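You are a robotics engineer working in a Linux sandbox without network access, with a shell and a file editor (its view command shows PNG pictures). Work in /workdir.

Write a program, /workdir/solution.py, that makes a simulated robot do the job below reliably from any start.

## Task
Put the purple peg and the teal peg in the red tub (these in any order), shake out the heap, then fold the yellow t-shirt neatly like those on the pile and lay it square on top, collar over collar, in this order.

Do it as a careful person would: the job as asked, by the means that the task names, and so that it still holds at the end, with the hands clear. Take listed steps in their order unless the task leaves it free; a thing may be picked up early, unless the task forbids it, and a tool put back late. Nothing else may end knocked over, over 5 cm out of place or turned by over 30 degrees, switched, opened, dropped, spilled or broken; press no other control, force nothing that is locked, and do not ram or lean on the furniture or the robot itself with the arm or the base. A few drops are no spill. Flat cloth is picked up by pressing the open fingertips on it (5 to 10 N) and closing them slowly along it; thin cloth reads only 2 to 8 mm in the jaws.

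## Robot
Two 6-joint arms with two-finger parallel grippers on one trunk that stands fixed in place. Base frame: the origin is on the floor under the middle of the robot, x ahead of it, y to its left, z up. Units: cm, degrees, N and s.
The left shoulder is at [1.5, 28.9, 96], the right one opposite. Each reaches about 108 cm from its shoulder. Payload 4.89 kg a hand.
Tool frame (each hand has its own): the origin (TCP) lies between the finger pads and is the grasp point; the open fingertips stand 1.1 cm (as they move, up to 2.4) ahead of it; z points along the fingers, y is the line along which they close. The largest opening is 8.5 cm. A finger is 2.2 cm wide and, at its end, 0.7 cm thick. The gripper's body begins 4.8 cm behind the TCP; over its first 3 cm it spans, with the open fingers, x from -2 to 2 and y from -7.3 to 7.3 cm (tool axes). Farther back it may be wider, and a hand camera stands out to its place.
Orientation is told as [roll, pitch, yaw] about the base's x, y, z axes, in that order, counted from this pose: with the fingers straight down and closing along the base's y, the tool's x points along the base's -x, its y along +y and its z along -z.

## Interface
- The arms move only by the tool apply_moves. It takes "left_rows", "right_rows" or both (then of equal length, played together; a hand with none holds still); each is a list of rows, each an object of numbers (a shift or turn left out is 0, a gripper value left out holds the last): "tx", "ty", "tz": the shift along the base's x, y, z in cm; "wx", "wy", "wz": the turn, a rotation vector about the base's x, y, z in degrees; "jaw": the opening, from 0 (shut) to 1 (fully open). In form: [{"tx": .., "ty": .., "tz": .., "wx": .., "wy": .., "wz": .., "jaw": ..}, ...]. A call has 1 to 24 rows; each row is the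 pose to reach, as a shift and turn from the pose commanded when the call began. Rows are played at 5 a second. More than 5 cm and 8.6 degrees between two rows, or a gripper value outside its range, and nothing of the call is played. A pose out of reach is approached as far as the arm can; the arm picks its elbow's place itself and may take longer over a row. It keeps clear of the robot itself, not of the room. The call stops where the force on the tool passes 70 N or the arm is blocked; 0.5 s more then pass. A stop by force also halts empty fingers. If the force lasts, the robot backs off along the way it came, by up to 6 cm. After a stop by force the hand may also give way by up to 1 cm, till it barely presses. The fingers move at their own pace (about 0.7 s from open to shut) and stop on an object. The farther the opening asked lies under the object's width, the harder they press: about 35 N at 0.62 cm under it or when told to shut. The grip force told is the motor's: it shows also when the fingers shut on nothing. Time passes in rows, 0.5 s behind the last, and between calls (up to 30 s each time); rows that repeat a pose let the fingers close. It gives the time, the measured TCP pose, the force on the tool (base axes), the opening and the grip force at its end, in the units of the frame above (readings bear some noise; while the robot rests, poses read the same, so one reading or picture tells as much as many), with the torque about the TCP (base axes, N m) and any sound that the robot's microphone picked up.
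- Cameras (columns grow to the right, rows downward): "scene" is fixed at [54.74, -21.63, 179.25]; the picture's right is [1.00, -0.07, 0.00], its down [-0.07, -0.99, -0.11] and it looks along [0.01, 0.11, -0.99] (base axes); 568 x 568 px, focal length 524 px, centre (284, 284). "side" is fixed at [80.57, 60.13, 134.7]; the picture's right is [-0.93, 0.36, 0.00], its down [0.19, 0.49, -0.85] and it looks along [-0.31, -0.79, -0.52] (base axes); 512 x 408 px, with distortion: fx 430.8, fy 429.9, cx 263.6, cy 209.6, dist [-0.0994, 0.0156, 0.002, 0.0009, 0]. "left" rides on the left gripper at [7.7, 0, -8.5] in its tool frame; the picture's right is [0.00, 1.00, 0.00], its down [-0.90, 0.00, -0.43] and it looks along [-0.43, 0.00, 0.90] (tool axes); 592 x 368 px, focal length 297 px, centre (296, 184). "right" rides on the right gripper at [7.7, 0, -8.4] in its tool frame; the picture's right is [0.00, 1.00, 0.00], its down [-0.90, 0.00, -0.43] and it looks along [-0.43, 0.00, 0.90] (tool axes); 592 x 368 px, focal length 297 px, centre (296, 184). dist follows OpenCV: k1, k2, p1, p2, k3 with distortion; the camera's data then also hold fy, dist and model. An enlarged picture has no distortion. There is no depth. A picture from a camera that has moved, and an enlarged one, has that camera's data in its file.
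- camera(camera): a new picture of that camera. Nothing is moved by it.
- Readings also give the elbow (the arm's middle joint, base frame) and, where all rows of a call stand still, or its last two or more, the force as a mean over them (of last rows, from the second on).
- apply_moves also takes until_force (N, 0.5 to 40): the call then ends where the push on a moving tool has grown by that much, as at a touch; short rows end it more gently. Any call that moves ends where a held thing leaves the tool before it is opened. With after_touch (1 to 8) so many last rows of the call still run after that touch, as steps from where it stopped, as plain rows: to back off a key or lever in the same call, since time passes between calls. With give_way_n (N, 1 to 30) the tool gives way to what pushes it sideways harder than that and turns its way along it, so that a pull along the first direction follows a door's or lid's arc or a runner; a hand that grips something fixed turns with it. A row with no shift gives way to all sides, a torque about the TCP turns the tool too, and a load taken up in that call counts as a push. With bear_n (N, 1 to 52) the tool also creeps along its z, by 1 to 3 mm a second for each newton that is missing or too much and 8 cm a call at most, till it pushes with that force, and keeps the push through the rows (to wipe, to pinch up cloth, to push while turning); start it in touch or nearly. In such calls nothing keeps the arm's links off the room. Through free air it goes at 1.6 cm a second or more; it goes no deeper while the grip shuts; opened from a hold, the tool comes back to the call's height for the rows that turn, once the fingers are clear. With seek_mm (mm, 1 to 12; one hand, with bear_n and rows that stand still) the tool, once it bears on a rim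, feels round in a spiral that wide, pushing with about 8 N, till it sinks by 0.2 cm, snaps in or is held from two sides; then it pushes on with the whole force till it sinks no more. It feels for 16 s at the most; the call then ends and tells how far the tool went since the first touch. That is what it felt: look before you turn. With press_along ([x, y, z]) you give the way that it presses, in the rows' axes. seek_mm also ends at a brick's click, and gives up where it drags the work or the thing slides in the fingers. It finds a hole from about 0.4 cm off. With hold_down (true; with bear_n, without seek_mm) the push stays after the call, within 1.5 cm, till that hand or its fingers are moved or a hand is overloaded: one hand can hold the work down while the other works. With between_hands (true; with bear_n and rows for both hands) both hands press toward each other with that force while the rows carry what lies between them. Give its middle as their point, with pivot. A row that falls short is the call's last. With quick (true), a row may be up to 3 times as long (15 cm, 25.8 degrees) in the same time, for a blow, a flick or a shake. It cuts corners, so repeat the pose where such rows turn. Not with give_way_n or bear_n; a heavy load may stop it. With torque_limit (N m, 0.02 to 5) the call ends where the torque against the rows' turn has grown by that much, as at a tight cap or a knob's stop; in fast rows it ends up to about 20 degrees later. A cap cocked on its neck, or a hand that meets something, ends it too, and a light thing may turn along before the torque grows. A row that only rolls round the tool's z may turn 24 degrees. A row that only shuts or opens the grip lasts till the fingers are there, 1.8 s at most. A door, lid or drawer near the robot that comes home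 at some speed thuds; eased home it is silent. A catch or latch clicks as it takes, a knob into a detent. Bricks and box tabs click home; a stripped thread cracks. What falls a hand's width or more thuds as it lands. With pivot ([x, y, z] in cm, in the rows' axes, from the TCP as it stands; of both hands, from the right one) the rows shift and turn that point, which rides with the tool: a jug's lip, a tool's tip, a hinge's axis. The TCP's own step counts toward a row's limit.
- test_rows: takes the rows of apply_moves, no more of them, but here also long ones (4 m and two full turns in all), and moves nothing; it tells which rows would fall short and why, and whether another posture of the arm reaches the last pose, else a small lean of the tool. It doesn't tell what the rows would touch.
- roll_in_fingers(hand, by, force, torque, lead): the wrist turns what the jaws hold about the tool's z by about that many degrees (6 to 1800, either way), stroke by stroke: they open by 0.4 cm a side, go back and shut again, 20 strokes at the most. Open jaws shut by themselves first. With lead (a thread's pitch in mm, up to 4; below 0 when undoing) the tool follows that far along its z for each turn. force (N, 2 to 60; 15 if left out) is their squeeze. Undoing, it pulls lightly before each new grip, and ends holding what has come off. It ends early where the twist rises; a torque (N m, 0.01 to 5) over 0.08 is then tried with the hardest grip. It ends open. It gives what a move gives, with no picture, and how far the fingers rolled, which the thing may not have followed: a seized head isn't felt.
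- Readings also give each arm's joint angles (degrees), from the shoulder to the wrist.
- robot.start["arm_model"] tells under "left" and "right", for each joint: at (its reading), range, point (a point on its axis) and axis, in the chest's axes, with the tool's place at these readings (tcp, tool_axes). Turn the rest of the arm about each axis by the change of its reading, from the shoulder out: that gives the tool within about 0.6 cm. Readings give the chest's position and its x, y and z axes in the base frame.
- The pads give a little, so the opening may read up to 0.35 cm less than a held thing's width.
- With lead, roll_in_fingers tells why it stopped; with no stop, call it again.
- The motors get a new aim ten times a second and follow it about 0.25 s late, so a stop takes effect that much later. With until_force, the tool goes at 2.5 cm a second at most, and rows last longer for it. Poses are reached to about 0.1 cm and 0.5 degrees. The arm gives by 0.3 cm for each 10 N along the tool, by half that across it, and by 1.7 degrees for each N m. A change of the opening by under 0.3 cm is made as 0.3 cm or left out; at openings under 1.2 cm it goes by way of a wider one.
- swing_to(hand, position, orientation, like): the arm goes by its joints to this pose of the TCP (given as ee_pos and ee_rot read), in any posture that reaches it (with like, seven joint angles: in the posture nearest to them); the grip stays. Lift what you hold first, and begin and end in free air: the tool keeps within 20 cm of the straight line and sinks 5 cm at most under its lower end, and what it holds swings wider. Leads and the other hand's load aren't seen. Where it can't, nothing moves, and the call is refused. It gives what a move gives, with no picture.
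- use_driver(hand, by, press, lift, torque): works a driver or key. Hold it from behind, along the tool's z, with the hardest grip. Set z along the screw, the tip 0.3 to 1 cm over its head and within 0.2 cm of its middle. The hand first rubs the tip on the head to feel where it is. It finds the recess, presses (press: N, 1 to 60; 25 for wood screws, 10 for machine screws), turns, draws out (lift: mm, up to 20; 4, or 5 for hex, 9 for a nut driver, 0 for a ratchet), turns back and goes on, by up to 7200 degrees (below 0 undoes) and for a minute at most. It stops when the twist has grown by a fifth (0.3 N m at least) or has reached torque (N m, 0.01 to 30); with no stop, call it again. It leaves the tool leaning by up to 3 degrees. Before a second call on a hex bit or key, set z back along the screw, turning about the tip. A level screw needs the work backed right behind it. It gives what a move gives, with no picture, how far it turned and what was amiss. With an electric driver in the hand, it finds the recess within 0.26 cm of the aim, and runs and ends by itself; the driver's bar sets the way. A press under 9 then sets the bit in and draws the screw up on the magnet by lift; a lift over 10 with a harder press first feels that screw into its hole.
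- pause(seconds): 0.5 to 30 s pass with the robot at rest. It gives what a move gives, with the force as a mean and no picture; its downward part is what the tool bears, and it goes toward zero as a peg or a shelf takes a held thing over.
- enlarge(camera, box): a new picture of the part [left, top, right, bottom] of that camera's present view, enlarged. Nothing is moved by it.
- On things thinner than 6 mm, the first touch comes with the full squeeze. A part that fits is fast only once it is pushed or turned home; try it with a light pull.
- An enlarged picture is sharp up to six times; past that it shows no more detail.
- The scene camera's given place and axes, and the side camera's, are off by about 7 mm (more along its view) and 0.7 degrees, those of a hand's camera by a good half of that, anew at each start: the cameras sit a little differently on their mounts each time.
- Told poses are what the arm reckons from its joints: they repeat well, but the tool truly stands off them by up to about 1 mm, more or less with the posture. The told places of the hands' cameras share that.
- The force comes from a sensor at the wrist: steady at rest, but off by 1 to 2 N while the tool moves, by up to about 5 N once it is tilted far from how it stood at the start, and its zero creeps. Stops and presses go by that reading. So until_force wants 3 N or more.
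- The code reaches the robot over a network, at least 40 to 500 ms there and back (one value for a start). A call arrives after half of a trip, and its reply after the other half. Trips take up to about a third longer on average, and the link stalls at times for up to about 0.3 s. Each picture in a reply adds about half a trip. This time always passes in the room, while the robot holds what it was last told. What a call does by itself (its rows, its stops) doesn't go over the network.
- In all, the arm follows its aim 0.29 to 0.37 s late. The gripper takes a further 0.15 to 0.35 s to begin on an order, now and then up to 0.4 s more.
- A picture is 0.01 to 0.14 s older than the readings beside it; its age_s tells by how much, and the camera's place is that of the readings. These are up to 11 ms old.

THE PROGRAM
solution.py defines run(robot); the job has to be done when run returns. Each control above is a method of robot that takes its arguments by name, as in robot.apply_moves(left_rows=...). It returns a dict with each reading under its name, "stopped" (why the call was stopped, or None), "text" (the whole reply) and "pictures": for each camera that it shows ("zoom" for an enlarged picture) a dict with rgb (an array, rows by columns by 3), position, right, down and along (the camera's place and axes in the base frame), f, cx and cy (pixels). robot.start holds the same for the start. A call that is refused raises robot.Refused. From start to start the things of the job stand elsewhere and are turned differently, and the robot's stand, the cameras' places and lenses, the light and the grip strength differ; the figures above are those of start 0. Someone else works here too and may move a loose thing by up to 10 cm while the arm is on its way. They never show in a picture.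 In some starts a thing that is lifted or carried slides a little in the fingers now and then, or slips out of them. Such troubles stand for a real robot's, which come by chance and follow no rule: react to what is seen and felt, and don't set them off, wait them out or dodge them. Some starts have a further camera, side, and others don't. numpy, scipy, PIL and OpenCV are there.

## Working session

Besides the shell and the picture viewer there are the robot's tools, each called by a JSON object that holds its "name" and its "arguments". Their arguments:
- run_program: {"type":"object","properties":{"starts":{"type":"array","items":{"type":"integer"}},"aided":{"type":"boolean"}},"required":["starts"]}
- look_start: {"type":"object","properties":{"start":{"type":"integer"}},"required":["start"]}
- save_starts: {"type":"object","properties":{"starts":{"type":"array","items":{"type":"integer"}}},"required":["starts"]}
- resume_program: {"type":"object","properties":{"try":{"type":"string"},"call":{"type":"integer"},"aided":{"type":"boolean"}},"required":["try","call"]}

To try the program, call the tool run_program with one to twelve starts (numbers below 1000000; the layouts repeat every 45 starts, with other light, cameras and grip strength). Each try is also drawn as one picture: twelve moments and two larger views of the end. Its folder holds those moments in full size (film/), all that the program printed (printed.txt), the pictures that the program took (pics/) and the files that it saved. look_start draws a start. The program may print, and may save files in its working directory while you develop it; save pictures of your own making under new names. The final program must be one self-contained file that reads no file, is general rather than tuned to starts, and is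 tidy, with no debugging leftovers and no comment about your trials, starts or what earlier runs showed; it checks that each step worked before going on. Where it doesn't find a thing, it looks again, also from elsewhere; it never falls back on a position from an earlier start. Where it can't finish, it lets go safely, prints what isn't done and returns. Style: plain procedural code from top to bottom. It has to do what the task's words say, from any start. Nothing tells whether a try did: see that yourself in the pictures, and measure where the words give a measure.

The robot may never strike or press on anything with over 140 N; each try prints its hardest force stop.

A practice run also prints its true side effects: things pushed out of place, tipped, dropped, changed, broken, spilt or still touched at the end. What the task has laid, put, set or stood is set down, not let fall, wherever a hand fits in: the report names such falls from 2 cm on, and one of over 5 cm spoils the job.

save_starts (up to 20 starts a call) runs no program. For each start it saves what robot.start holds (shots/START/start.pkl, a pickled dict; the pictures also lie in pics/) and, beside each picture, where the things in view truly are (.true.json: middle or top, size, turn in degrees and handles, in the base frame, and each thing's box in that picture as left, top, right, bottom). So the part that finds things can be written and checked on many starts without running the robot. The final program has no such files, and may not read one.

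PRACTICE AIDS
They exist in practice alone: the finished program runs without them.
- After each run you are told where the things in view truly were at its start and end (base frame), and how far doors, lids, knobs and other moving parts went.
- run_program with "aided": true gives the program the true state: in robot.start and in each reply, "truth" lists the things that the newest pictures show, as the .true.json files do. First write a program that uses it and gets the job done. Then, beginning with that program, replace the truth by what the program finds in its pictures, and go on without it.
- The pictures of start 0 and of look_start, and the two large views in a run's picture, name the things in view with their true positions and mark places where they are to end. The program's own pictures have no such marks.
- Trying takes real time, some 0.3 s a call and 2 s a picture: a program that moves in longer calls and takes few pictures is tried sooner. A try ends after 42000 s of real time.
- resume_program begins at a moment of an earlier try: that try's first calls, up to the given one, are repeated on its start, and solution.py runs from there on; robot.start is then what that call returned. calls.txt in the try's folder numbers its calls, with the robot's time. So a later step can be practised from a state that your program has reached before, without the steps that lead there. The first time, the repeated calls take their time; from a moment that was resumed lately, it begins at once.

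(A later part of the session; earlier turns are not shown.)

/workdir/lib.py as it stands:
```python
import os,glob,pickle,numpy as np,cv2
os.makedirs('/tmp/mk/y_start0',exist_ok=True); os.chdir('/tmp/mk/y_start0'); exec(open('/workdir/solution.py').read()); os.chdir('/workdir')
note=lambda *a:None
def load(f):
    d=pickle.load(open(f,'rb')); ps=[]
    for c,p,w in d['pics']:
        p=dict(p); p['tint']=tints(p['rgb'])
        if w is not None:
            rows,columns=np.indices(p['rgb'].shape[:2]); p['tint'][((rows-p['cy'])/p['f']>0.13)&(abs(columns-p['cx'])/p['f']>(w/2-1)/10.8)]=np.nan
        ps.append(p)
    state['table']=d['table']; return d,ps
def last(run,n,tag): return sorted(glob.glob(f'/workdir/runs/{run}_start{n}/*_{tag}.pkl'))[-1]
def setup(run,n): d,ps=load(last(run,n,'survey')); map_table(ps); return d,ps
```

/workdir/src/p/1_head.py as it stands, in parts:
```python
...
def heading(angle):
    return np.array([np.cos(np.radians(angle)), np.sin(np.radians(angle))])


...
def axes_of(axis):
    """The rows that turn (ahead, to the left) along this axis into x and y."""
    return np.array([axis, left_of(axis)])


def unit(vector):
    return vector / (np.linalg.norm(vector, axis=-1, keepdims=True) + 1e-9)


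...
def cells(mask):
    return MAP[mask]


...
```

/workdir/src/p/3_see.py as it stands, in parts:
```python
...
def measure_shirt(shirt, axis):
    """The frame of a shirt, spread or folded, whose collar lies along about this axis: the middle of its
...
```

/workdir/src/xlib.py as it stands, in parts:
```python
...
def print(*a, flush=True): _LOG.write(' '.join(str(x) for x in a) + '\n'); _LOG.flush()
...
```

View /workdir/pics/m.png

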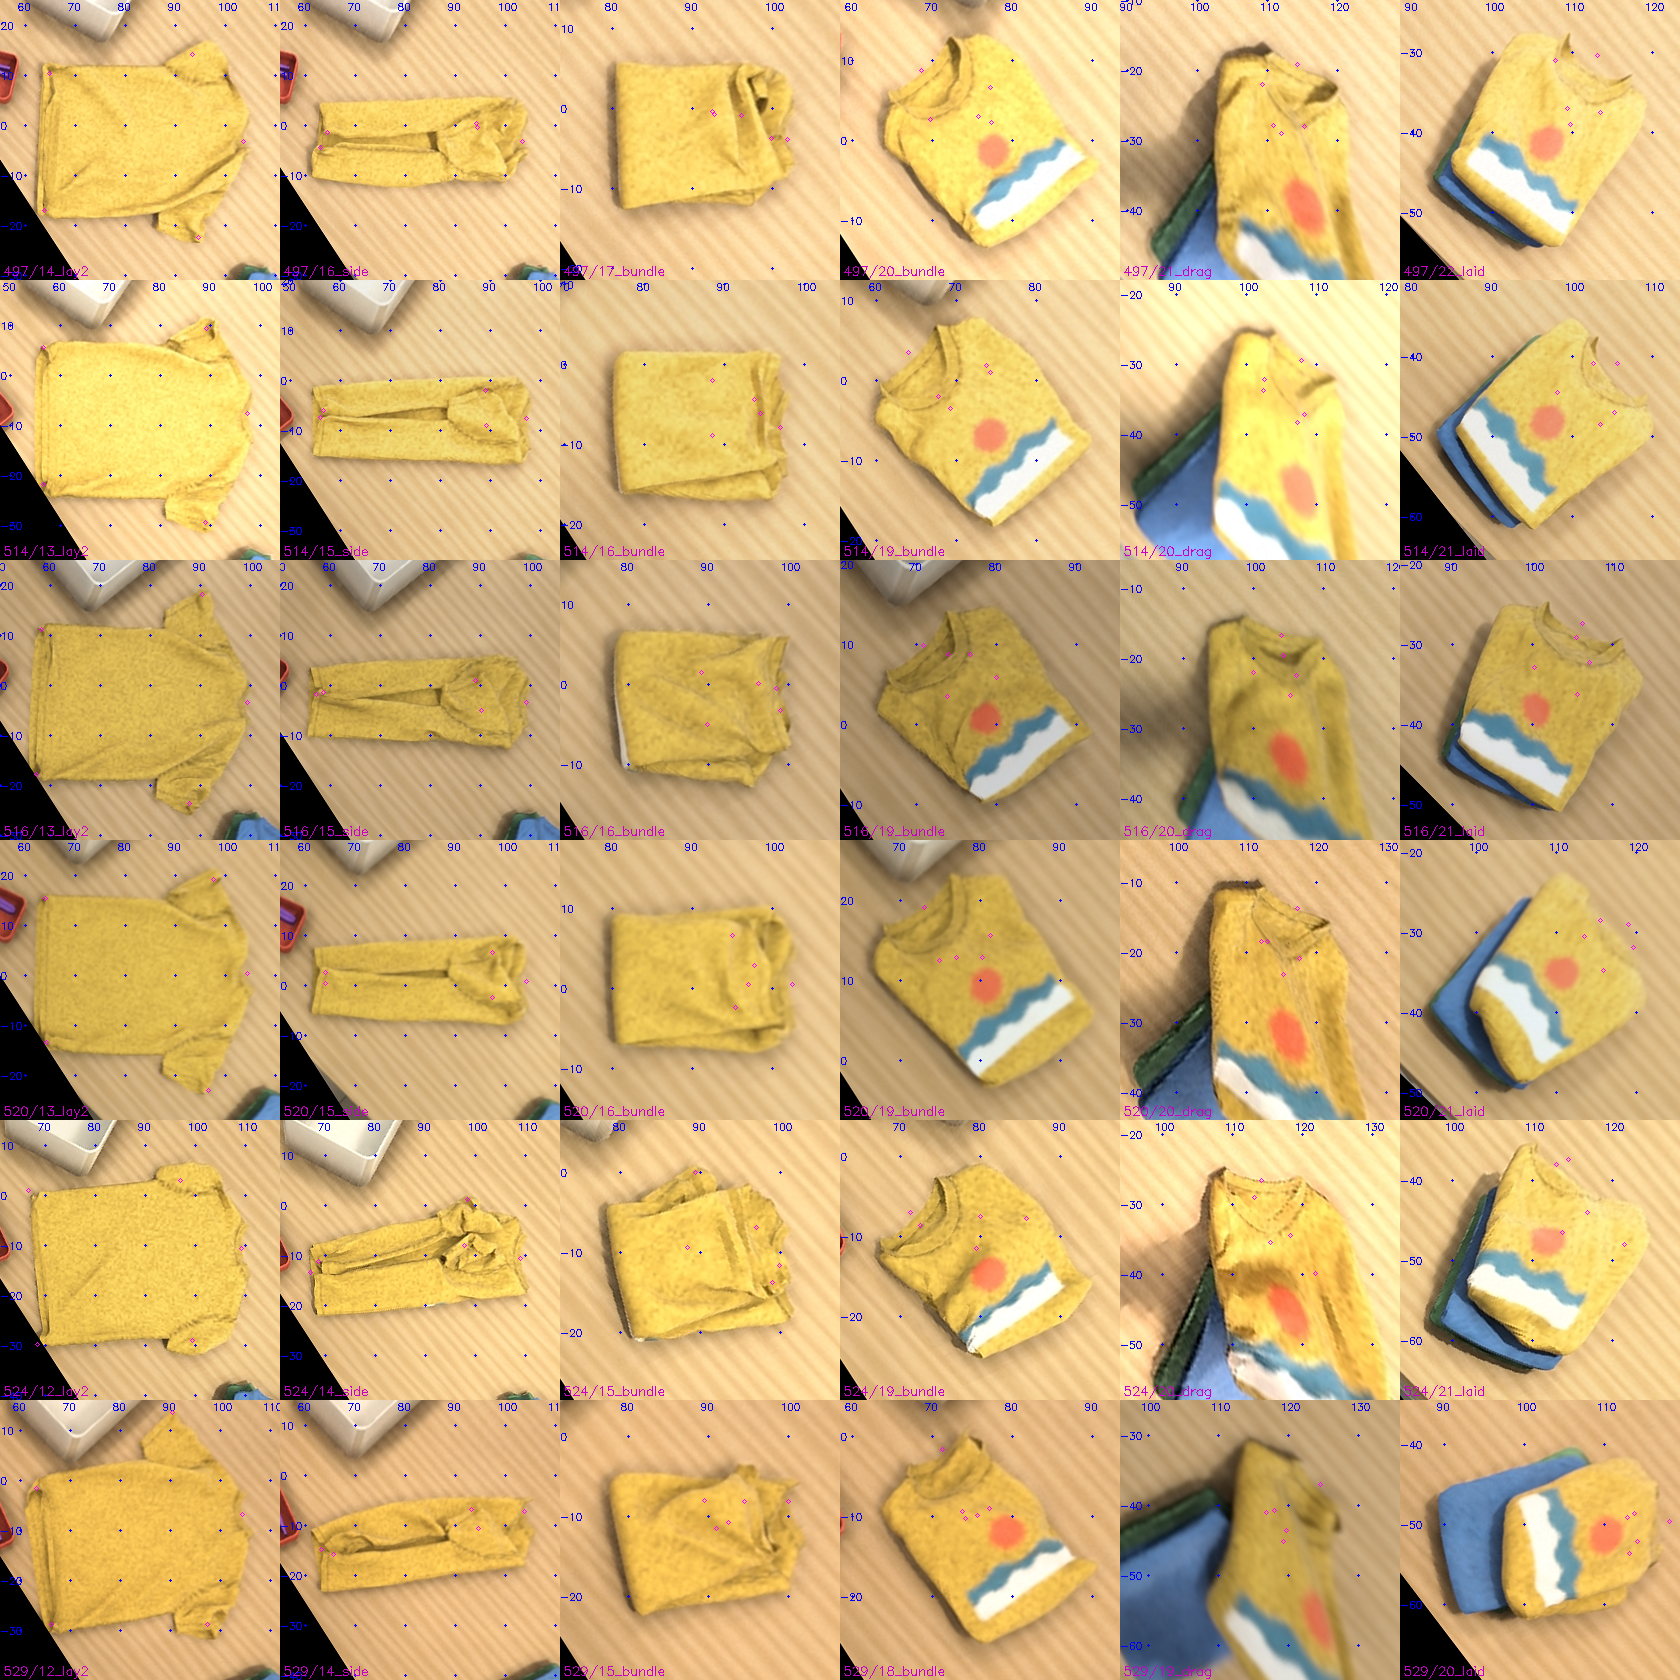

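```bash
cd /workdir; cat > /tmp/par.py <<'E'
import sys
exec(open('/workdir/lib.py').read())
np.set_printoptions(precision=1,suppress=True,linewidth=220,floatmode='fixed')
A=[];B=[]
for run in sys.argv[1].split(','):
 for dn in sorted(glob.glob(f'/workdir/runs/{run}_start*')):
  n=dn.split('start')[-1]; bs=sorted(glob.glob(dn+'/*_bundle.pkl')); ls=sorted(glob.glob(dn+'/*_laid.pkl'))
  if not ls: continue
  bs=[b for b in bs if b<ls[0]]
  d=pickle.load(open(bs[-1],'rb')); m=np.unpackbits(d['mask']).reshape(480,600)>0; t=d['truth']['yellow t-shirt']
  ax=unit(np.array(t['neck'][:2])-t['centre'][:2]); ax=measure_shirt(m,ax)['axis']; P=cells(m)@axes_of(ax).T; c=(P.max(0)+P.min(0))/2
  a=np.r_[axes_of(ax)@t['centre'][:2]-c,axes_of(ax)@t['neck'][:2]-c,np.ptp(P,axis=0)]; A.append(a)
  s=''
  for f in ls[:2]:
    d=pickle.load(open(f,'rb')); m=np.unpackbits(d['mask']).reshape(480,600)>0; t=d['truth']['yellow t-shirt']; ax=d['pile']['axis']
    P=cells(m)@axes_of(ax).T; c=(P.max(0)+P.min(0))/2
    b=np.r_[axes_of(ax)@t['centre'][:2]-c,axes_of(ax)@t['neck'][:2]-c,np.ptp(P,axis=0)]; B.append(b); s+=' | '+str(b)
  print(run,n.ljust(3),a,s)
print(np.mean(A,0),np.std(A,0)); print(np.mean(B,0),np.std(B,0))
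print({k:v for k,v in t.items()}); print(d['truth']['folded blue t-shirt'])
E
python3 /tmp/par.py 020,021
```

```text
020 30  [-1.4 -0.1 10.3  1.4 24.2 18.4]  | [-0.2 -1.4 10.7  2.1 21.5 19.4]
020 31  [-1.2 -0.8 10.9 -1.4 23.7 20.9]  | [ 0.3 -0.5 11.0 -3.0 24.1 22.2]
020 32  [-0.9 -0.2 10.9  1.3 24.2 18.0]  | [-0.3  0.8 11.1  0.2 23.7 19.2]
020 33  [-1.4 -0.3 11.8 -0.4 25.2 18.6]  | [-1.6 -1.0 10.8  2.4 24.4 21.1]
020 34  [-1.4  0.3 11.5 -0.9 24.0 19.1]  | [ 0.9  0.7 11.5 -1.7 22.4 19.3]
020 453 [-0.5  0.3 11.4  2.2 24.4 18.8]  | [-0.0  0.6 11.0  1.3 21.8 19.0]
020 461 [-1.7 -0.5 11.3 -1.1 24.9 18.1]  | [-1.4 -1.5 10.7  1.6 24.5 21.0] | [-1.5 -1.9  8.7  2.6 24.3 21.8]
020 463 [-0.9 -0.3 11.5 -0.7 24.3 20.5]  | [-0.5  0.1 11.9 -1.0 24.5 20.4]
020 471 [-1.7 -0.4 11.0 -1.0 23.7 17.8]  | [-0.6 -0.2 11.6 -1.1 23.8 18.1]
020 475 [-1.3  0.5 10.5  2.4 23.2 20.2]  | [-1.2  0.5 10.4  2.0 23.5 21.1]
020 476 [-0.9  0.1 10.5 -0.2 24.0 18.1]  | [ 0.0  0.6 11.4 -0.8 23.4 19.1]
020 479 [-1.2  0.1 12.3  1.8 27.5 19.9]  | [ 0.5  0.2 11.6  0.0 26.8 19.3]
021 497 [-1.6 -0.0 11.7  0.4 24.7 19.7]  | [-1.2  0.0 11.7 -0.2 23.8 20.2] | [-1.6 -0.4 10.9  0.8 23.6 21.0]
021 498 [-1.2  0.4 10.5  1.1 23.9 17.5]  | [-0.1  0.3 11.1 -0.0 22.0 18.8] | [-0.3  0.5 10.4  0.9 22.4 18.7]
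021 506 [-1.7 -0.2 10.9  1.3 24.1 18.1]  | [-0.9 -1.4 10.5  3.7 23.8 22.1] | [-1.0 -1.2 10.6  3.0 23.1 19.4]
021 514 [-1.2 -0.1 11.6  0.7 23.9 19.2]  | [ 0.2  0.8 11.4 -0.1 22.9 18.9] | [-0.3  0.3 11.0  0.3 22.9 19.1]
021 516 [-1.0 -0.3 10.4  0.3 23.4 19.8]  | [-0.5  0.1 11.2 -0.4 23.4 20.2] | [-0.5 -0.3 10.7  0.5 22.3 20.4]
021 520 [-1.7 -0.4 11.8 -0.5 26.1 20.1]  | [ 0.5 -0.4 11.6 -1.6 24.2 19.9] | [-0.6  0.4 11.7 -0.8 25.3 21.5]
021 524 [-0.5  0.2 11.0  2.5 24.1 19.2]  | [-0.1  1.0 11.5  3.1 23.8 20.3] | [-0.4  0.3  9.8  3.8 23.5 21.6]
021 525 [-1.8 -0.6 11.4  0.7 25.4 16.4]  | [-0.7 -1.4 11.0  4.4 24.2 22.5] | [-0.7 -1.2 11.9  2.3 23.6 19.0]
021 526 [-0.9 -0.0 11.0 -0.0 24.0 17.0]  | [ 0.3  0.1 11.2  0.4 21.9 17.8] | [ 0.0  0.4 11.3  0.9 23.1 18.9]
021 528 [-1.6  0.1 11.2 -0.4 23.9 17.4]  | [-0.8 -1.1 10.7  0.4 22.6 19.0] | [-1.0 -0.8 10.5  0.1 22.2 18.2]
021 529 [-1.4  0.0 11.6 -2.6 24.6 17.5]  | [ 0.9  0.6 11.3 -2.6 23.0 17.1] | [-0.4  0.9 11.3 -2.2 24.6 18.4]
[-1.3 -0.1 11.2  0.3 24.4 18.7] [0.4 0.3 0.5 1.3 0.9 1.2]
[-0.4 -0.1 11.0  0.6 23.4 19.8] [0.7 0.8 0.6 1.8 1.1 1.3]
{'name': 'yellow t-shirt', 'centre': [100.7, -52.1, 79.8], 'corners': [[92.6, -60.9, 79.6], [114.7, -53.8, 78.4], [107.3, -39.6, 79.2], [89.8, -48.4, 79.2]], 'top_z': 83.0, 'own_corners': [[107.6, -49.5, 79.1], [107.8, -54.6, 78.7], [105.3, -49.7, 81.0], [107.2, -52.9, 79.9]], 'lies_open': 0.25, 'neck': [112.6, -49.7, 78.3]}
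{'name': 'folded blue t-shirt', 'centre': [101.3, -50.0, 77.1], 'size': [18.9, 22.9, 2.1], 'yaw': -78.0, 'tilt': 0, 'foot_top_z': [76.1, 78.2]}
```

```bash
cd /workdir; cat /tmp/cal3.py; cat /tmp/cor.py
```

```text
import re,glob,sys,pickle,numpy as np
exec(open('/workdir/lib.py').read())
np.set_printoptions(precision=2,suppress=True,linewidth=200)
def arr(s): return np.array([float(x) for x in s.split()])
rows=[]
for run in sys.argv[1].split(','):
 for dn in sorted(glob.glob(f'/workdir/runs/{run}_start*')):
  n=dn.split('start')[-1]
  LL=open(dn+'/log.txt').read(); parts=LL.split('TRUTH laid'); fs=sorted(glob.glob(dn+'/*_laid.pkl'))
  if not fs: continue
  setup(run,n)
  for k,f in enumerate(fs):
    L=parts[k]+'TRUTH laid'+parts[k+1].split('\n')[0]
    pf=[g for g in sorted(glob.glob(dn+'/*_pile.pkl')) if g<f][-1]
    b=pickle.load(open(pf,'rb'))['truth']['folded blue t-shirt']
    c,ax=np.array(b['centre'][:2]),heading(b['yaw']+90); R=axes_of(ax)
    B=re.findall(r'\nbundle \{origin:\[(.*?)\] axis:<(.*?)> width:(\S+) length:(\S+) middle:\[(.*?)\]',L)[-1]
    TB=re.findall(r'TRUTH bundle \{centre:\[(.*?)\].*?neck:\[(.*?)\]',L)[-1]
    TL=re.findall(r'TRUTH laid \{centre:\[(.*?)\].*?neck:\[(.*?)\]',L)[-1]
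    TD=re.findall(r'TRUTH drag \{centre:\[(.*?)\].*?neck:\[(.*?)\]',L)[-1]
    D=re.findall(r'\ndrag \[(.*?)\] \[(.*?)\] held \[(.*?)\] stop \[(.*?)\] (\S+) (\S+) (\S+)',L)[-1]
    E=re.findall(r'DRAG \[(.*?)\] error (\S+) miss (\S+) swerve (\S+)',L)[-1]
    END=arr(re.findall(r'\nEND \[(.*?)\]',L)[-1])
    bax=float(B[1]); held=arr(D[2])[:2]; goal=END[:2]; stop=arr(D[3])
    Rb=axes_of(heading(bax)); c0,n0=[Rb@(arr(t)[:2]-held) for t in TB]; c1,n1=[R@(arr(t)[:2]-goal) for t in TL]
    cd,nd=[axes_of(heading(bax+float(D[4])))@(arr(t)[:2]-stop) for t in TD]
    y=(angle_of(c1)-angle_of(c0)+angle_of(n1)-angle_of(n0))/2; et=(angle_of(cd)-angle_of(c0)+angle_of(nd)-angle_of(n0))/2
    d,ps=load(f); m=find_folded(ps,d['pile']['height']+1.2); P=(cells(m)-c)@R.T; lo,hi=np.percentile(P,(1,99),0); la=measure_shirt(m,ax)
    b1=d['truth']['folded blue t-shirt']; sh=R@(np.array(b1['centre'][:2])-c)
    e,miss,sw=[float(x) for x in E[1:]]; ang=wrap(angle_of(la['axis'])-angle_of(ax)); mid=(lo+hi)/2; tc=R@(arr(TL[0])[:2]-c)
    print(run,n.ljust(3),k,'e %5.1f true e %5.1f'%(e,et),'sw %4.1f miss %4.1f'%(sw,miss),'pred %4.1f'%(e+miss+4.1*sw),'y %5.1f ang %5.1f'%(y,ang),'mid',mid,'size',hi-lo,'true c',tc,'bundle %.1f %.1f'%(float(B[3]),float(B[2])),'shove',sh,'lean',arr(E[0])[4:6],'goal',R@(goal-c))
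    rows.append([k,e,sw,miss,y,ang,*mid,et,np.hypot(*sh),np.hypot(*arr(E[0])[4:6]),np.hypot(*END[4:6]),int(run),int(n),*(R@(goal-c)),*tc,*arr(D[0]),float(D[6])])
rows=np.array(rows); np.save('/tmp/rows.npy',rows)
for sel,name in ((rows[:,0]==0,'first'),(rows[:,0]>=0,'all')):
  r=rows[sel]; X=np.c_[np.ones(len(r)),r[:,1:4]]
  for j,t in ((4,'y'),(5,'ang'),(6,'mid x'),(7,'mid y')):
    w=np.linalg.lstsq(X,r[:,j],rcond=None)[0]; print(name,t,'mean %.2f sd %.2f'%(r[:,j].mean(),r[:,j].std()),w,'res %.2f'%(r[:,j]-X@w).std())
import re,glob,sys,pickle,numpy as np
exec(open('/workdir/lib.py').read())
np.set_printoptions(precision=1,suppress=True,linewidth=220,floatmode='fixed')
def corners(P):
    out=[]
    for sx,sy in ((-1,1),(-1,-1),(1,1),(1,-1)):
        v=P@np.array([sx,sy])/2**.5; out.append(P[v>v.max()-0.7].mean(0))
    return np.array(out)
res=[]
for run in sys.argv[1].split(','):
 for dn in sorted(glob.glob(f'/workdir/runs/{run}_start*')):
  n=dn.split('start')[-1]; fs=sorted(glob.glob(dn+'/*_laid.pkl'))
  if not fs: continue
  setup(run,n); f=fs[0]
  pf=[g for g in sorted(glob.glob(dn+'/*_pile.pkl')) if g<f][-1]; bf=[g for g in sorted(glob.glob(dn+'/*_bundle.pkl')) if g<f][-1]
  d,ps=load(f); pile=d['pile']; R=axes_of(pile['axis']); c=pile['middle']
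  m=find_folded(ps,pile['height']+1.2); C=corners((cells(m)-c)@R.T)
  bl=agreed([from_above(p,pile['height']-1.0) for p in ps],'blue',0.6); bl=np.any([bl&False]+patches(bl&(distance_from(m)<10),10),0); Bp=(cells(bl)-c)@R.T
  b0=pickle.load(open(pf,'rb'))['truth']['folded blue t-shirt']; b1=d['truth']['folded blue t-shirt']; sh=R@(np.array(b1['centre'][:2])-b0['centre'][:2])
  dp,pp=load(pf); pm=patches(agreed([from_above(p,pile['height']-1.0) for p in pp],'blue',0.6),150)[0]; Pp=(cells(pm)-c)@R.T; PC=corners(Pp)
  db,pb=load(bf); bm=np.unpackbits(db['mask']).reshape(480,600)>0; fr=measure_shirt(bm,heading(130)); BC=corners((cells(bm)-fr['middle'])@axes_of(fr['axis']).T)
  dg=lambda C:(np.linalg.norm(C[1]-C[2]),np.linalg.norm(C[0]-C[3]),np.linalg.norm(C[0]-C[1]))
  print(run,n.ljust(3),'NL',C[0],'NR',C[1],'FL',C[2],'FR',C[3],'diag',np.array(dg(C)),'before',np.array(dg(BC)),'shove',sh,'blue lo',(np.percentile(Bp,0.5,0)-np.percentile(Pp,0.2,0)) if len(Bp) else None)
  res.append([C,BC,PC])
res=np.array(res); np.save('/tmp/cor.npy',res)
for k,t in enumerate(('laid','bundle','pile')): print(t,res[:,k].mean(0).ravel(),'sd',res[:,k].std(0).ravel())
```

```bash
cd /workdir; sed -i 's/for k,f in enumerate(fs):/for k,f in enumerate(fs[:1]):/' /tmp/cal3.py; python3 /tmp/cal3.py 018,019,020,021 | cut -c1-260
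```

```text
018 363 0 e -20.1 true e -20.6 sw  1.7 miss  6.6 pred -6.4 y   3.3 ang   8.4 mid [-2.08  1.15] size [21.61 17.11] true c [-2.29  0.43] bundle 23.0 16.6 shove [-0.06 -0.08] lean [58.3  8.1] goal [-10.19  -6.2 ]
018 368 0 e  -5.1 true e  -9.3 sw -0.1 miss  1.2 pred -4.1 y  -5.2 ang  -0.3 mid [ 0.3  -0.38] size [22.09 17.51] true c [-0.64 -0.19] bundle 23.4 17.2 shove [-0.07 -0.07] lean [23.   8.7] goal [-9.21 -6.4 ]
018 369 0 e -18.1 true e -24.6 sw  3.2 miss  1.3 pred -3.5 y  -6.9 ang  -0.9 mid [ 1.65 -0.52] size [21.   18.37] true c [0.64 0.01] bundle 21.3 17.7 shove [0. 0.] lean [29.  11.1] goal [-7.98 -6.96]
018 371 0 e -12.7 true e -17.2 sw -1.5 miss 15.9 pred -3.0 y   2.5 ang   8.3 mid [-1.01 -0.26] size [22.09 19.14] true c [-1.14 -0.04] bundle 23.8 17.9 shove [-0.45 -0.79] lean [56.8 10.8] goal [-10.25  -7.14]
018 373 0 e -12.4 true e -18.3 sw  1.8 miss  1.4 pred -3.9 y  -4.7 ang   0.3 mid [0.38 0.56] size [21.6  18.73] true c [0.12 0.16] bundle 22.8 18.8 shove [0. 0.] lean [24.5  4.6] goal [-9.27 -6.34]
018 376 0 e  -6.0 true e  -9.0 sw  0.2 miss  1.1 pred -4.0 y  -5.8 ang  -0.4 mid [ 0.63 -0.6 ] size [22.15 17.5 ] true c [ 0.28 -0.03] bundle 23.9 16.6 shove [0. 0.] lean [27.7  9.3] goal [-9.66 -6.15]
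018 377 0 e  -0.6 true e  -5.6 sw -1.1 miss  1.0 pred -4.2 y  -8.0 ang   5.4 mid [ 0.93 -0.33] size [20.55 17.48] true c [ 0.21 -0.7 ] bundle 22.7 17.0 shove [0. 0.] lean [17.5  9.6] goal [-8.31 -6.11]
018 380 0 e -12.9 true e -15.2 sw  2.0 miss  1.1 pred -3.7 y  -4.8 ang   0.5 mid [ 1.48 -0.47] size [21.12 18.08] true c [1.   0.09] bundle 22.3 17.8 shove [-0.07 -0.07] lean [18.3  8.1] goal [-8.67 -7.26]
018 385 0 e -16.8 true e -17.3 sw  2.2 miss  3.2 pred -4.7 y   1.1 ang   7.5 mid [0.88 1.16] size [20.88 17.99] true c [-0.19  0.5 ] bundle 22.4 17.3 shove [0. 0.] lean [57.4  9.8] goal [-8.65 -6.56]
018 386 0 e -20.8 true e -20.0 sw  4.1 miss  0.8 pred -3.1 y   4.0 ang   9.3 mid [-0.43  1.7 ] size [20.62 18.48] true c [-0.1   1.48] bundle 21.9 17.8 shove [0. 0.] lean [43.2  8.3] goal [-9.01 -6.73]
018 389 0 e -35.2 true e -47.5 sw  5.5 miss  4.6 pred -8.1 y  -0.2 ang   3.5 mid [-1.23  0.95] size [22.13 16.87] true c [-1.1   0.29] bundle 22.8 16.8 shove [0. 0.] lean [53.7  4.6] goal [-10.23  -3.04]
019 406 0 e -10.2 true e -14.4 sw  1.2 miss  1.3 pred -3.9 y  -3.0 ang   1.2 mid [0.2 0.2] size [22.31 18.15] true c [-0.5   0.34] bundle 24.2 17.6 shove [0. 0.] lean [28.   8.6] goal [-9.72 -6.18]
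019 407 0 e  -3.3 true e  -7.2 sw -0.4 miss  1.0 pred -4.1 y  -5.1 ang   4.1 mid [ 1.88 -0.41] size [20.92 18.21] true c [0.28 0.3 ] bundle 22.3 18.7 shove [-0.08 -0.05] lean [37.5 14.7] goal [-8.8  -7.38]
019 408 0 e  -8.7 true e -13.5 sw -1.5 miss 11.5 pred -3.4 y   6.5 ang   9.4 mid [-0.54  1.7 ] size [21.61 17.52] true c [-1.35  0.86] bundle 24.3 15.4 shove [0. 0.] lean [57.1 10.3] goal [-9.15 -5.96]
019 409 0 e -18.0 true e -21.6 sw  3.1 miss  1.6 pred -3.7 y  -3.7 ang  -1.4 mid [ 1.92 -1.07] size [21.91 17.43] true c [ 1.03 -0.43] bundle 22.8 17.0 shove [0. 0.] lean [29.6  4.2] goal [-8.68 -7.12]
019 416 0 e -10.2 true e -11.4 sw -1.5 miss 16.8 pred  0.5 y   9.8 ang   9.4 mid [-0.4   2.74] size [22.64 19.58] true c [-1.22  1.38] bundle 24.4 16.7 shove [0. 0.] lean [55.8 12.3] goal [-10.22  -6.42]
019 420 0 e -12.9 true e -26.7 sw  1.8 miss  1.5 pred -3.9 y  -7.3 ang  -2.0 mid [ 0.42 -1.14] size [21.72 17.47] true c [ 0.3  -0.81] bundle 24.0 17.7 shove [0. 0.] lean [29.7  3.7] goal [-9.44 -6.66]
019 424 0 e -12.3 true e -14.7 sw  1.9 miss  0.8 pred -3.5 y  -6.6 ang  -2.2 mid [ 1.34 -0.16] size [21.75 17.75] true c [0.55 0.44] bundle 23.3 18.5 shove [0. 0.] lean [18.8  6.8] goal [-9.51 -7.27]
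019 426 0 e   0.2 true e   0.3 sw -1.1 miss  0.5 pred -4.0 y  -4.4 ang   2.8 mid [-0.27  0.57] size [20.17 17.8 ] true c [-0.35  0.28] bundle 22.4 17.7 shove [-2.36 -1.32] lean [22.4  9.8] goal [-9.21 -6.5 ]
019 431 0 e -20.9 true e -25.3 sw  3.8 miss  1.6 pred -3.6 y   3.0 ang   7.1 mid [-0.46  1.05] size [21.14 18.04] true c [-0.22  0.35] bundle 23.3 16.8 shove [0. 0.] lean [42.8  9.1] goal [-8.8  -6.38]
019 434 0 e -31.2 true e -40.6 sw  5.4 miss  4.5 pred -4.7 y  -3.3 ang  -0.4 mid [ 0.83 -0.76] size [22.02 17.98] true c [ 1.36 -0.4 ] bundle 23.7 17.7 shove [0. 0.] lean [54.   4.3] goal [-9.27 -4.26]
020 30  0 e -10.8 true e -12.1 sw -1.5 miss 12.8 pred -4.1 y  -1.4 ang  11.1 mid [-0.27  0.49] size [20.02 18.03] true c [-0.56 -0.73] bundle 22.9 17.4 shove [-0.37 -1.04] lean [57.1 10.4] goal [-8.92 -6.1 ]
020 31  0 e -14.7 true e -22.7 sw  1.5 miss  0.8 pred -7.6 y  -4.5 ang   1.6 mid [0.04 0.71] size [21.77 20.29] true c [0.59 0.23] bundle 23.4 19.1 shove [-0.29 -0.12] lean [48.   8.6] goal [-9.52 -6.55]
020 32  0 e -15.5 true e -18.0 sw -0.3 miss  4.3 pred -12.4 y  -8.7 ang  -7.4 mid [ 1.12 -2.68] size [21.55 17.51] true c [ 0.99 -1.76] bundle 22.6 16.9 shove [-1.11 -0.36] lean [55.2 13. ] goal [-9.04 -6.94]
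020 33  0 e  -5.8 true e -11.3 sw -1.5 miss 15.8 pred  3.8 y  10.8 ang  12.8 mid [-0.79  1.81] size [22.4  19.31] true c [-2.22  0.92] bundle 24.0 17.7 shove [0. 0.] lean [57.6  9.4] goal [-9.48 -6.61]
020 34  0 e -23.8 true e -25.9 sw  2.1 miss  4.2 pred -11.0 y  -8.2 ang  -1.9 mid [-0.12 -1.33] size [20.56 18.06] true c [ 0.92 -0.87] bundle 23.3 18.0 shove [-0.79 -0.51] lean [48.8  6.8] goal [-9.42 -7.19]
020 453 0 e -11.5 true e -13.9 sw -1.5 miss  9.7 pred -7.9 y  -4.3 ang   0.3 mid [ 0.72 -1.06] size [20.63 17.35] true c [ 0.69 -0.75] bundle 22.9 17.4 shove [-1.23 -0.84] lean [57.3 10.1] goal [-8.96 -6.72]
020 461 0 e  -6.0 true e  -9.8 sw -1.5 miss 14.7 pred  2.6 y   9.2 ang  11.7 mid [-0.38  2.71] size [22.14 19.04] true c [-1.66  1.45] bundle 23.9 17.0 shove [-0.15 -0.38] lean [56.6 11.1] goal [-9.85 -6.07]
020 463 0 e -14.7 true e -17.5 sw  2.7 miss  0.9 pred -2.8 y  -2.7 ang  -2.0 mid [-0.35 -0.01] size [22.51 19.08] true c [-0.84 -0.1 ] bundle 23.6 18.7 shove [-0.08  0.06] lean [29.   6.3] goal [-10.78  -6.81]
020 471 0 e   3.6 true e   1.9 sw -1.5 miss  0.6 pred -2.0 y  -0.9 ang   4.3 mid [-0.42  0.66] size [22.2 17. ] true c [-0.93  0.34] bundle 23.2 16.7 shove [0. 0.] lean [21.5 11.3] goal [-9.87 -5.81]
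020 475 0 e -13.6 true e -14.1 sw -0.3 miss  2.9 pred -12.2 y  -5.4 ang   1.8 mid [ 2.65 -0.88] size [21.29 19.54] true c [ 1.26 -0.47] bundle 21.9 18.5 shove [0. 0.] lean [57.5  9.6] goal [-8.05 -7.64]
020 476 0 e -25.5 true e -30.1 sw  4.0 miss  1.5 pred -7.5 y  -2.9 ang  -0.8 mid [-0.02 -0.52] size [21.75 18.02] true c [ 0.21 -0.07] bundle 23.2 17.1 shove [0. 0.] lean [42.8  9.1] goal [-9.22 -6.53]
020 479 0 e -27.3 true e -41.7 sw  4.0 miss  5.7 pred -5.3 y  -8.6 ang   0.0 mid [ 0.17 -2.14] size [24.38 18.07] true c [ 0.83 -1.71] bundle 26.1 19.4 shove [0. 0.] lean [54.5  3.8] goal [-10.68  -5.29]
021 497 0 e -13.2 true e -15.1 sw  2.1 miss  1.1 pred -3.6 y  -1.8 ang   3.9 mid [ 1.   -0.32] size [22.2  19.01] true c [-0.11 -0.19] bundle 23.7 18.5 shove [0. 0.] lean [42.2 10.2] goal [-9.3  -7.71]
021 498 0 e -17.1 true e -21.0 sw  0.3 miss  8.4 pred -7.6 y  -4.3 ang  -0.1 mid [ 0.52 -1.22] size [20.55 17.24] true c [ 0.63 -0.83] bundle 23.2 16.9 shove [-0.06 -0.08] lean [57.9  8.9] goal [-8.41 -7.49]
021 506 0 e -10.6 true e -11.9 sw -1.5 miss 17.1 pred  0.3 y  10.8 ang  18.8 mid [-0.57  0.39] size [21.65 20.02] true c [-1.34 -1.  ] bundle 23.0 16.7 shove [0. 0.] lean [56.6 11.1] goal [-8.5  -8.29]
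021 514 0 e -11.8 true e -14.1 sw  1.8 miss  0.9 pred -3.6 y  -5.5 ang  -0.4 mid [-0.39 -1.71] size [21.3  17.84] true c [-0.17 -1.21] bundle 23.1 18.3 shove [-1.19 -0.25] lean [23.7  7.2] goal [-9.71 -7.63]
021 516 0 e  -6.8 true e  -6.4 sw  0.6 miss  0.6 pred -3.7 y  -2.2 ang   0.5 mid [0.23 0.11] size [21.33 18.84] true c [-0.31 -0.04] bundle 21.5 18.1 shove [0. 0.] lean [22.1 10.4] goal [-9.59 -7.12]
021 520 0 e -12.2 true e -19.9 sw  0.4 miss  4.9 pred -5.9 y  -9.6 ang   1.9 mid [ 0.83 -1.79] size [22.11 18.54] true c [ 1.34 -2.17] bundle 25.5 17.7 shove [0. 0.] lean [56.6 11.2] goal [-9.71 -6.59]
021 524 0 e -22.6 true e -25.2 sw  2.1 miss  7.4 pred -6.8 y  -3.6 ang  -1.7 mid [ 1.29 -1.84] size [21.63 18.92] true c [ 1.47 -0.9 ] bundle 22.5 18.0 shove [0. 0.] lean [53.7  4.6] goal [-9.19 -4.45]
021 525 0 e  -8.2 true e  -9.6 sw -1.5 miss 20.7 pred  6.4 y  15.5 ang  19.6 mid [-2.15 -0.38] size [22.75 19.92] true c [-2.9  -1.96] bundle 24.4 15.5 shove [0. 0.] lean [56.8 10.8] goal [-9.55 -9.12]
021 526 0 e -16.8 true e -22.1 sw  2.1 miss  3.4 pred -4.8 y  -2.5 ang  -0.6 mid [ 0.8  -0.45] size [20.76 16.43] true c [ 1.09 -0.52] bundle 22.9 16.3 shove [0. 0.] lean [56.5 11.4] goal [-8.34 -6.08]
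021 528 0 e -12.9 true e -16.2 sw -1.5 miss 15.0 pred -4.0 y   4.6 ang  10.1 mid [-0.95  0.08] size [20.56 17.54] true c [-1.59 -0.8 ] bundle 22.6 16.8 shove [-0.12 -0.5 ] lean [57.7  9.2] goal [-9.4  -8.09]
021 529 0 e -28.2 true e -33.7 sw  3.8 miss  6.6 pred -6.1 y -12.2 ang  -1.8 mid [ 1.16 -4.15] size [21.39 15.93] true c [ 2.07 -3.61] bundle 23.6 16.0 shove [-2.96  0.28] lean [57.7  9.3] goal [-8.75 -7.17]
first y mean -1.75 sd 6.11 [-1.43  0.82  3.53  1.38] res 3.40
first ang mean 3.44 sd 5.74 [4.1  0.7  2.63 1.17] res 3.28
first mid x mean 0.24 sd 1.00 [ 0.43 -0.07 -0.37 -0.16] res 0.82
first mid y mean -0.18 sd 1.33 [0.77 0.18 0.67 0.17] res 1.14
all y mean -1.75 sd 6.11 [-1.43  0.82  3.53  1.38] res 3.40
all ang mean 3.44 sd 5.74 [4.1  0.7  2.63 1.17] res 3.28
all mid x mean 0.24 sd 1.00 [ 0.43 -0.07 -0.37 -0.16] res 0.82
all mid y mean -0.18 sd 1.33 [0.77 0.18 0.67 0.17] res 1.14
```

```bash
cd /workdir; cat > /tmp/nk.py <<'E'
import sys
exec(open('/workdir/lib.py').read())
np.set_printoptions(precision=1,suppress=True,linewidth=220,floatmode='fixed')
def M(f):
    d=pickle.load(open(f,'rb')); return np.unpackbits(d['mask']).reshape(480,600)>0,d['truth']['yellow t-shirt'],d
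A=[]
for run in sys.argv[1].split(','):
 for dn in sorted(glob.glob(f'/workdir/runs/{run}_start*')):
  n=dn.split('start')[-1]; G=lambda t:sorted(glob.glob(dn+f'/*_{t}.pkl')); ls=G('laid')
  if not ls: continue
  bs=[b for b in G('bundle') if b<ls[0]]
  m,t,d=M(G('lay2')[-1]); fr=measure_shirt(m,heading(0)); R=axes_of(fr['axis']); P=(cells(m)-fr['origin'])@R.T
  n0=(R@(t['neck'][:2]-fr['origin']))[1]
  top=[P[P[:,0]>fr['length']-k][:,1] for k in (1.5,3.5)]; sil=[(x.min()+x.max())/2 for x in top]
  row=[n0,*sil,(fr['sides'][0]-fr['sides'][1])/2,P[P[:,0]>fr['length']-14][:,1].mean()]
  def off(m,t,ax):
      f=measure_shirt(m,ax); R=axes_of(f['axis']); P=(cells(m)-f['origin'])@R.T; up=P[P[:,0]>f['length']-9][:,1]
      return (R@(t['neck'][:2]-f['origin']))[1]-(np.percentile(up,1)+np.percentile(up,99))/2
  m,t,d=M(G('side')[-1]); row.append(off(m,t,fr['axis']))
  m,t,d=M(bs[0]); row.append(off(m,t,fr['axis']))
  m,t,d=M(bs[-1]); row.append(-off(m,t,heading(130)))
  m,t,d=M(ls[0]); row.append(-off(m,t,d['pile']['axis']))
  A.append(row); print(run,n.ljust(3),np.array(row))
A=np.array(A); print(A.mean(0),A.std(0)); np.set_printoptions(precision=2); print(np.corrcoef(A.T))
E
python3 /tmp/nk.py 018,019,020,021
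```

```text
018 363 [ 0.7  0.2  0.6 -0.4 -0.1  0.4  0.3  0.9  1.9]
018 368 [ 1.0  0.5 -0.7  1.2  0.4  0.2 -0.0  0.8  1.8]
018 369 [0.4 1.2 0.6 0.7 0.4 0.6 0.7 1.0 2.5]
018 371 [1.2 2.2 0.7 1.3 1.1 1.7 2.0 2.2 1.9]
018 373 [ 0.2  1.1  0.6  0.7  0.6 -0.2  0.3  1.6  2.0]
018 376 [ 0.3  0.1 -0.7  0.4  0.4  0.0  0.1  1.0  2.3]
018 377 [ 0.6  0.2 -0.0  1.0  0.5 -0.2  0.0  0.4  2.4]
018 380 [1.3 0.4 0.4 0.6 0.2 1.0 1.0 1.1 1.5]
018 385 [ 1.0  2.5  1.3 -0.6 -0.1 -0.9 -1.1 -0.9 -0.5]
018 386 [ 1.2  0.1 -0.2  1.3  0.5  1.5  1.4  2.0  2.6]
018 389 [ 0.7 -0.3  0.2 -0.5 -0.2 -0.3 -0.5  0.5  1.4]
019 406 [ 0.7  0.4  0.7  1.1  0.8 -0.7 -0.7  0.1  0.4]
019 407 [-0.1  0.5  0.8 -0.0  0.6 -1.6 -1.8 -2.0 -1.2]
019 408 [-0.1  0.4  0.2 -0.1  0.1 -2.0 -1.8 -0.9  0.3]
019 409 [ 1.1  0.8  0.5 -1.5 -0.8 -1.2 -1.3 -2.0 -1.5]
019 416 [ 0.7  0.7  0.3 -2.1 -1.2 -2.7 -3.1 -2.4 -2.7]
019 420 [ 0.7  0.3 -0.3  0.3  0.1 -0.4 -0.4  0.8  1.4]
019 424 [ 0.2  1.8  1.3  1.4  1.1 -2.0 -2.3 -2.3 -2.2]
019 426 [ 1.5  0.0 -0.5  0.9  0.3  0.6  0.6  0.8  2.5]
019 431 [ 1.6  0.7 -1.0  0.1 -0.0  0.4  0.2  0.6  1.5]
019 434 [ 0.2  0.1 -0.7  0.7  0.5 -1.3 -1.3 -0.5 -0.7]
020 30  [ 0.3  0.4 -0.4 -0.5 -0.3 -0.9 -1.0 -1.4 -1.0]
020 31  [ 1.0  0.3  0.4  2.3  1.4  0.6 -3.2  1.4  3.1]
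020 32  [ 1.2  0.6  0.2 -0.6 -0.3 -0.6 -0.5 -1.3 -1.5]
020 33  [ 0.5  0.3  0.0 -1.1 -0.9 -1.1 -0.6  0.5 -0.2]
020 34  [ 1.9  0.6 -2.4  0.1 -0.5 -0.2  0.0  0.9  1.5]
020 453 [ 0.6  0.2 -0.9  0.6  0.3 -1.3 -1.4 -2.1 -1.2]
020 461 [ 1.5  0.7 -0.1  1.2  0.6  0.4  0.4  1.1 -0.1]
020 463 [ 0.3  1.3  0.5  0.9  0.8 -0.1  0.4  0.6  0.7]
020 471 [ 1.0  0.2 -0.9  0.8  0.4 -0.2 -0.0  1.1  1.3]
020 475 [ 0.4  1.3  1.2 -0.3  0.3 -2.3 -2.4 -2.4 -1.9]
020 476 [ 0.1 -0.0 -1.7  0.3 -0.0 -1.0 -1.0  0.3  0.6]
020 479 [ 0.8  0.3  1.5 -0.4 -0.1 -2.6 -2.5 -1.5 -0.1]
021 497 [ 0.0  1.9  1.7 -0.4  0.8 -0.3 -0.8 -0.5  0.6]
021 498 [-0.4  0.9 -0.6  1.1  0.8 -1.6 -1.5 -0.9 -0.1]
021 506 [ 1.2  0.3 -0.1 -0.8 -0.5 -1.2 -1.3 -1.2 -0.6]
021 514 [ 1.4  0.2  0.0 -0.7 -0.5 -0.2 -0.3 -0.7 -0.0]
021 516 [ 0.5  0.6  0.3  0.8  0.7 -0.5 -0.1 -0.4  0.4]
021 520 [ 1.4  0.3  0.0 -0.7 -0.5 -0.1 -0.4  0.5  1.9]
021 524 [ 0.2  0.3  0.2 -1.1 -0.5 -3.0 -2.3 -2.6 -3.2]
021 525 [ 0.5  0.4 -0.4 -1.5 -1.0 -1.3 -1.5 -0.6 -0.4]
021 526 [ 0.9  0.0 -0.4  0.8  0.4 -0.3 -0.2  0.0 -0.4]
021 528 [ 1.4  0.8  0.2 -0.2 -0.3 -0.3 -0.2  0.4  0.7]
021 529 [1.3 1.0 0.2 1.1 0.4 3.0 3.7 3.5 2.8]
[ 0.8  0.6  0.1  0.2  0.1 -0.5 -0.5 -0.0  0.5] [0.5 0.6 0.8 0.9 0.6 1.2 1.3 1.4 1.6]
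[[ 1.00 -0.09 -0.24  0.04 -0.22  0.52  0.42  0.40  0.33]
 [-0.09  1.00  0.53  0.06  0.28  0.05  0.08 -0.05 -0.12]
 [-0.24  0.53  1.00 -0.11  0.21 -0.14 -0.18 -0.24 -0.20]
 [ 0.04  0.06 -0.11  1.00  0.89  0.53  0.37  0.54  0.55]
 [-0.22  0.28  0.21  0.89  1.00  0.36  0.21  0.34  0.38]
 [ 0.52  0.05 -0.14  0.53  0.36  1.00  0.87  0.90  0.81]
 [ 0.42  0.08 -0.18  0.37  0.21  0.87  1.00  0.81  0.65]
 [ 0.40 -0.05 -0.24  0.54  0.34  0.90  0.81  1.00  0.89]
 [ 0.33 -0.12 -0.20  0.55  0.38  0.81  0.65  0.89  1.00]]
```

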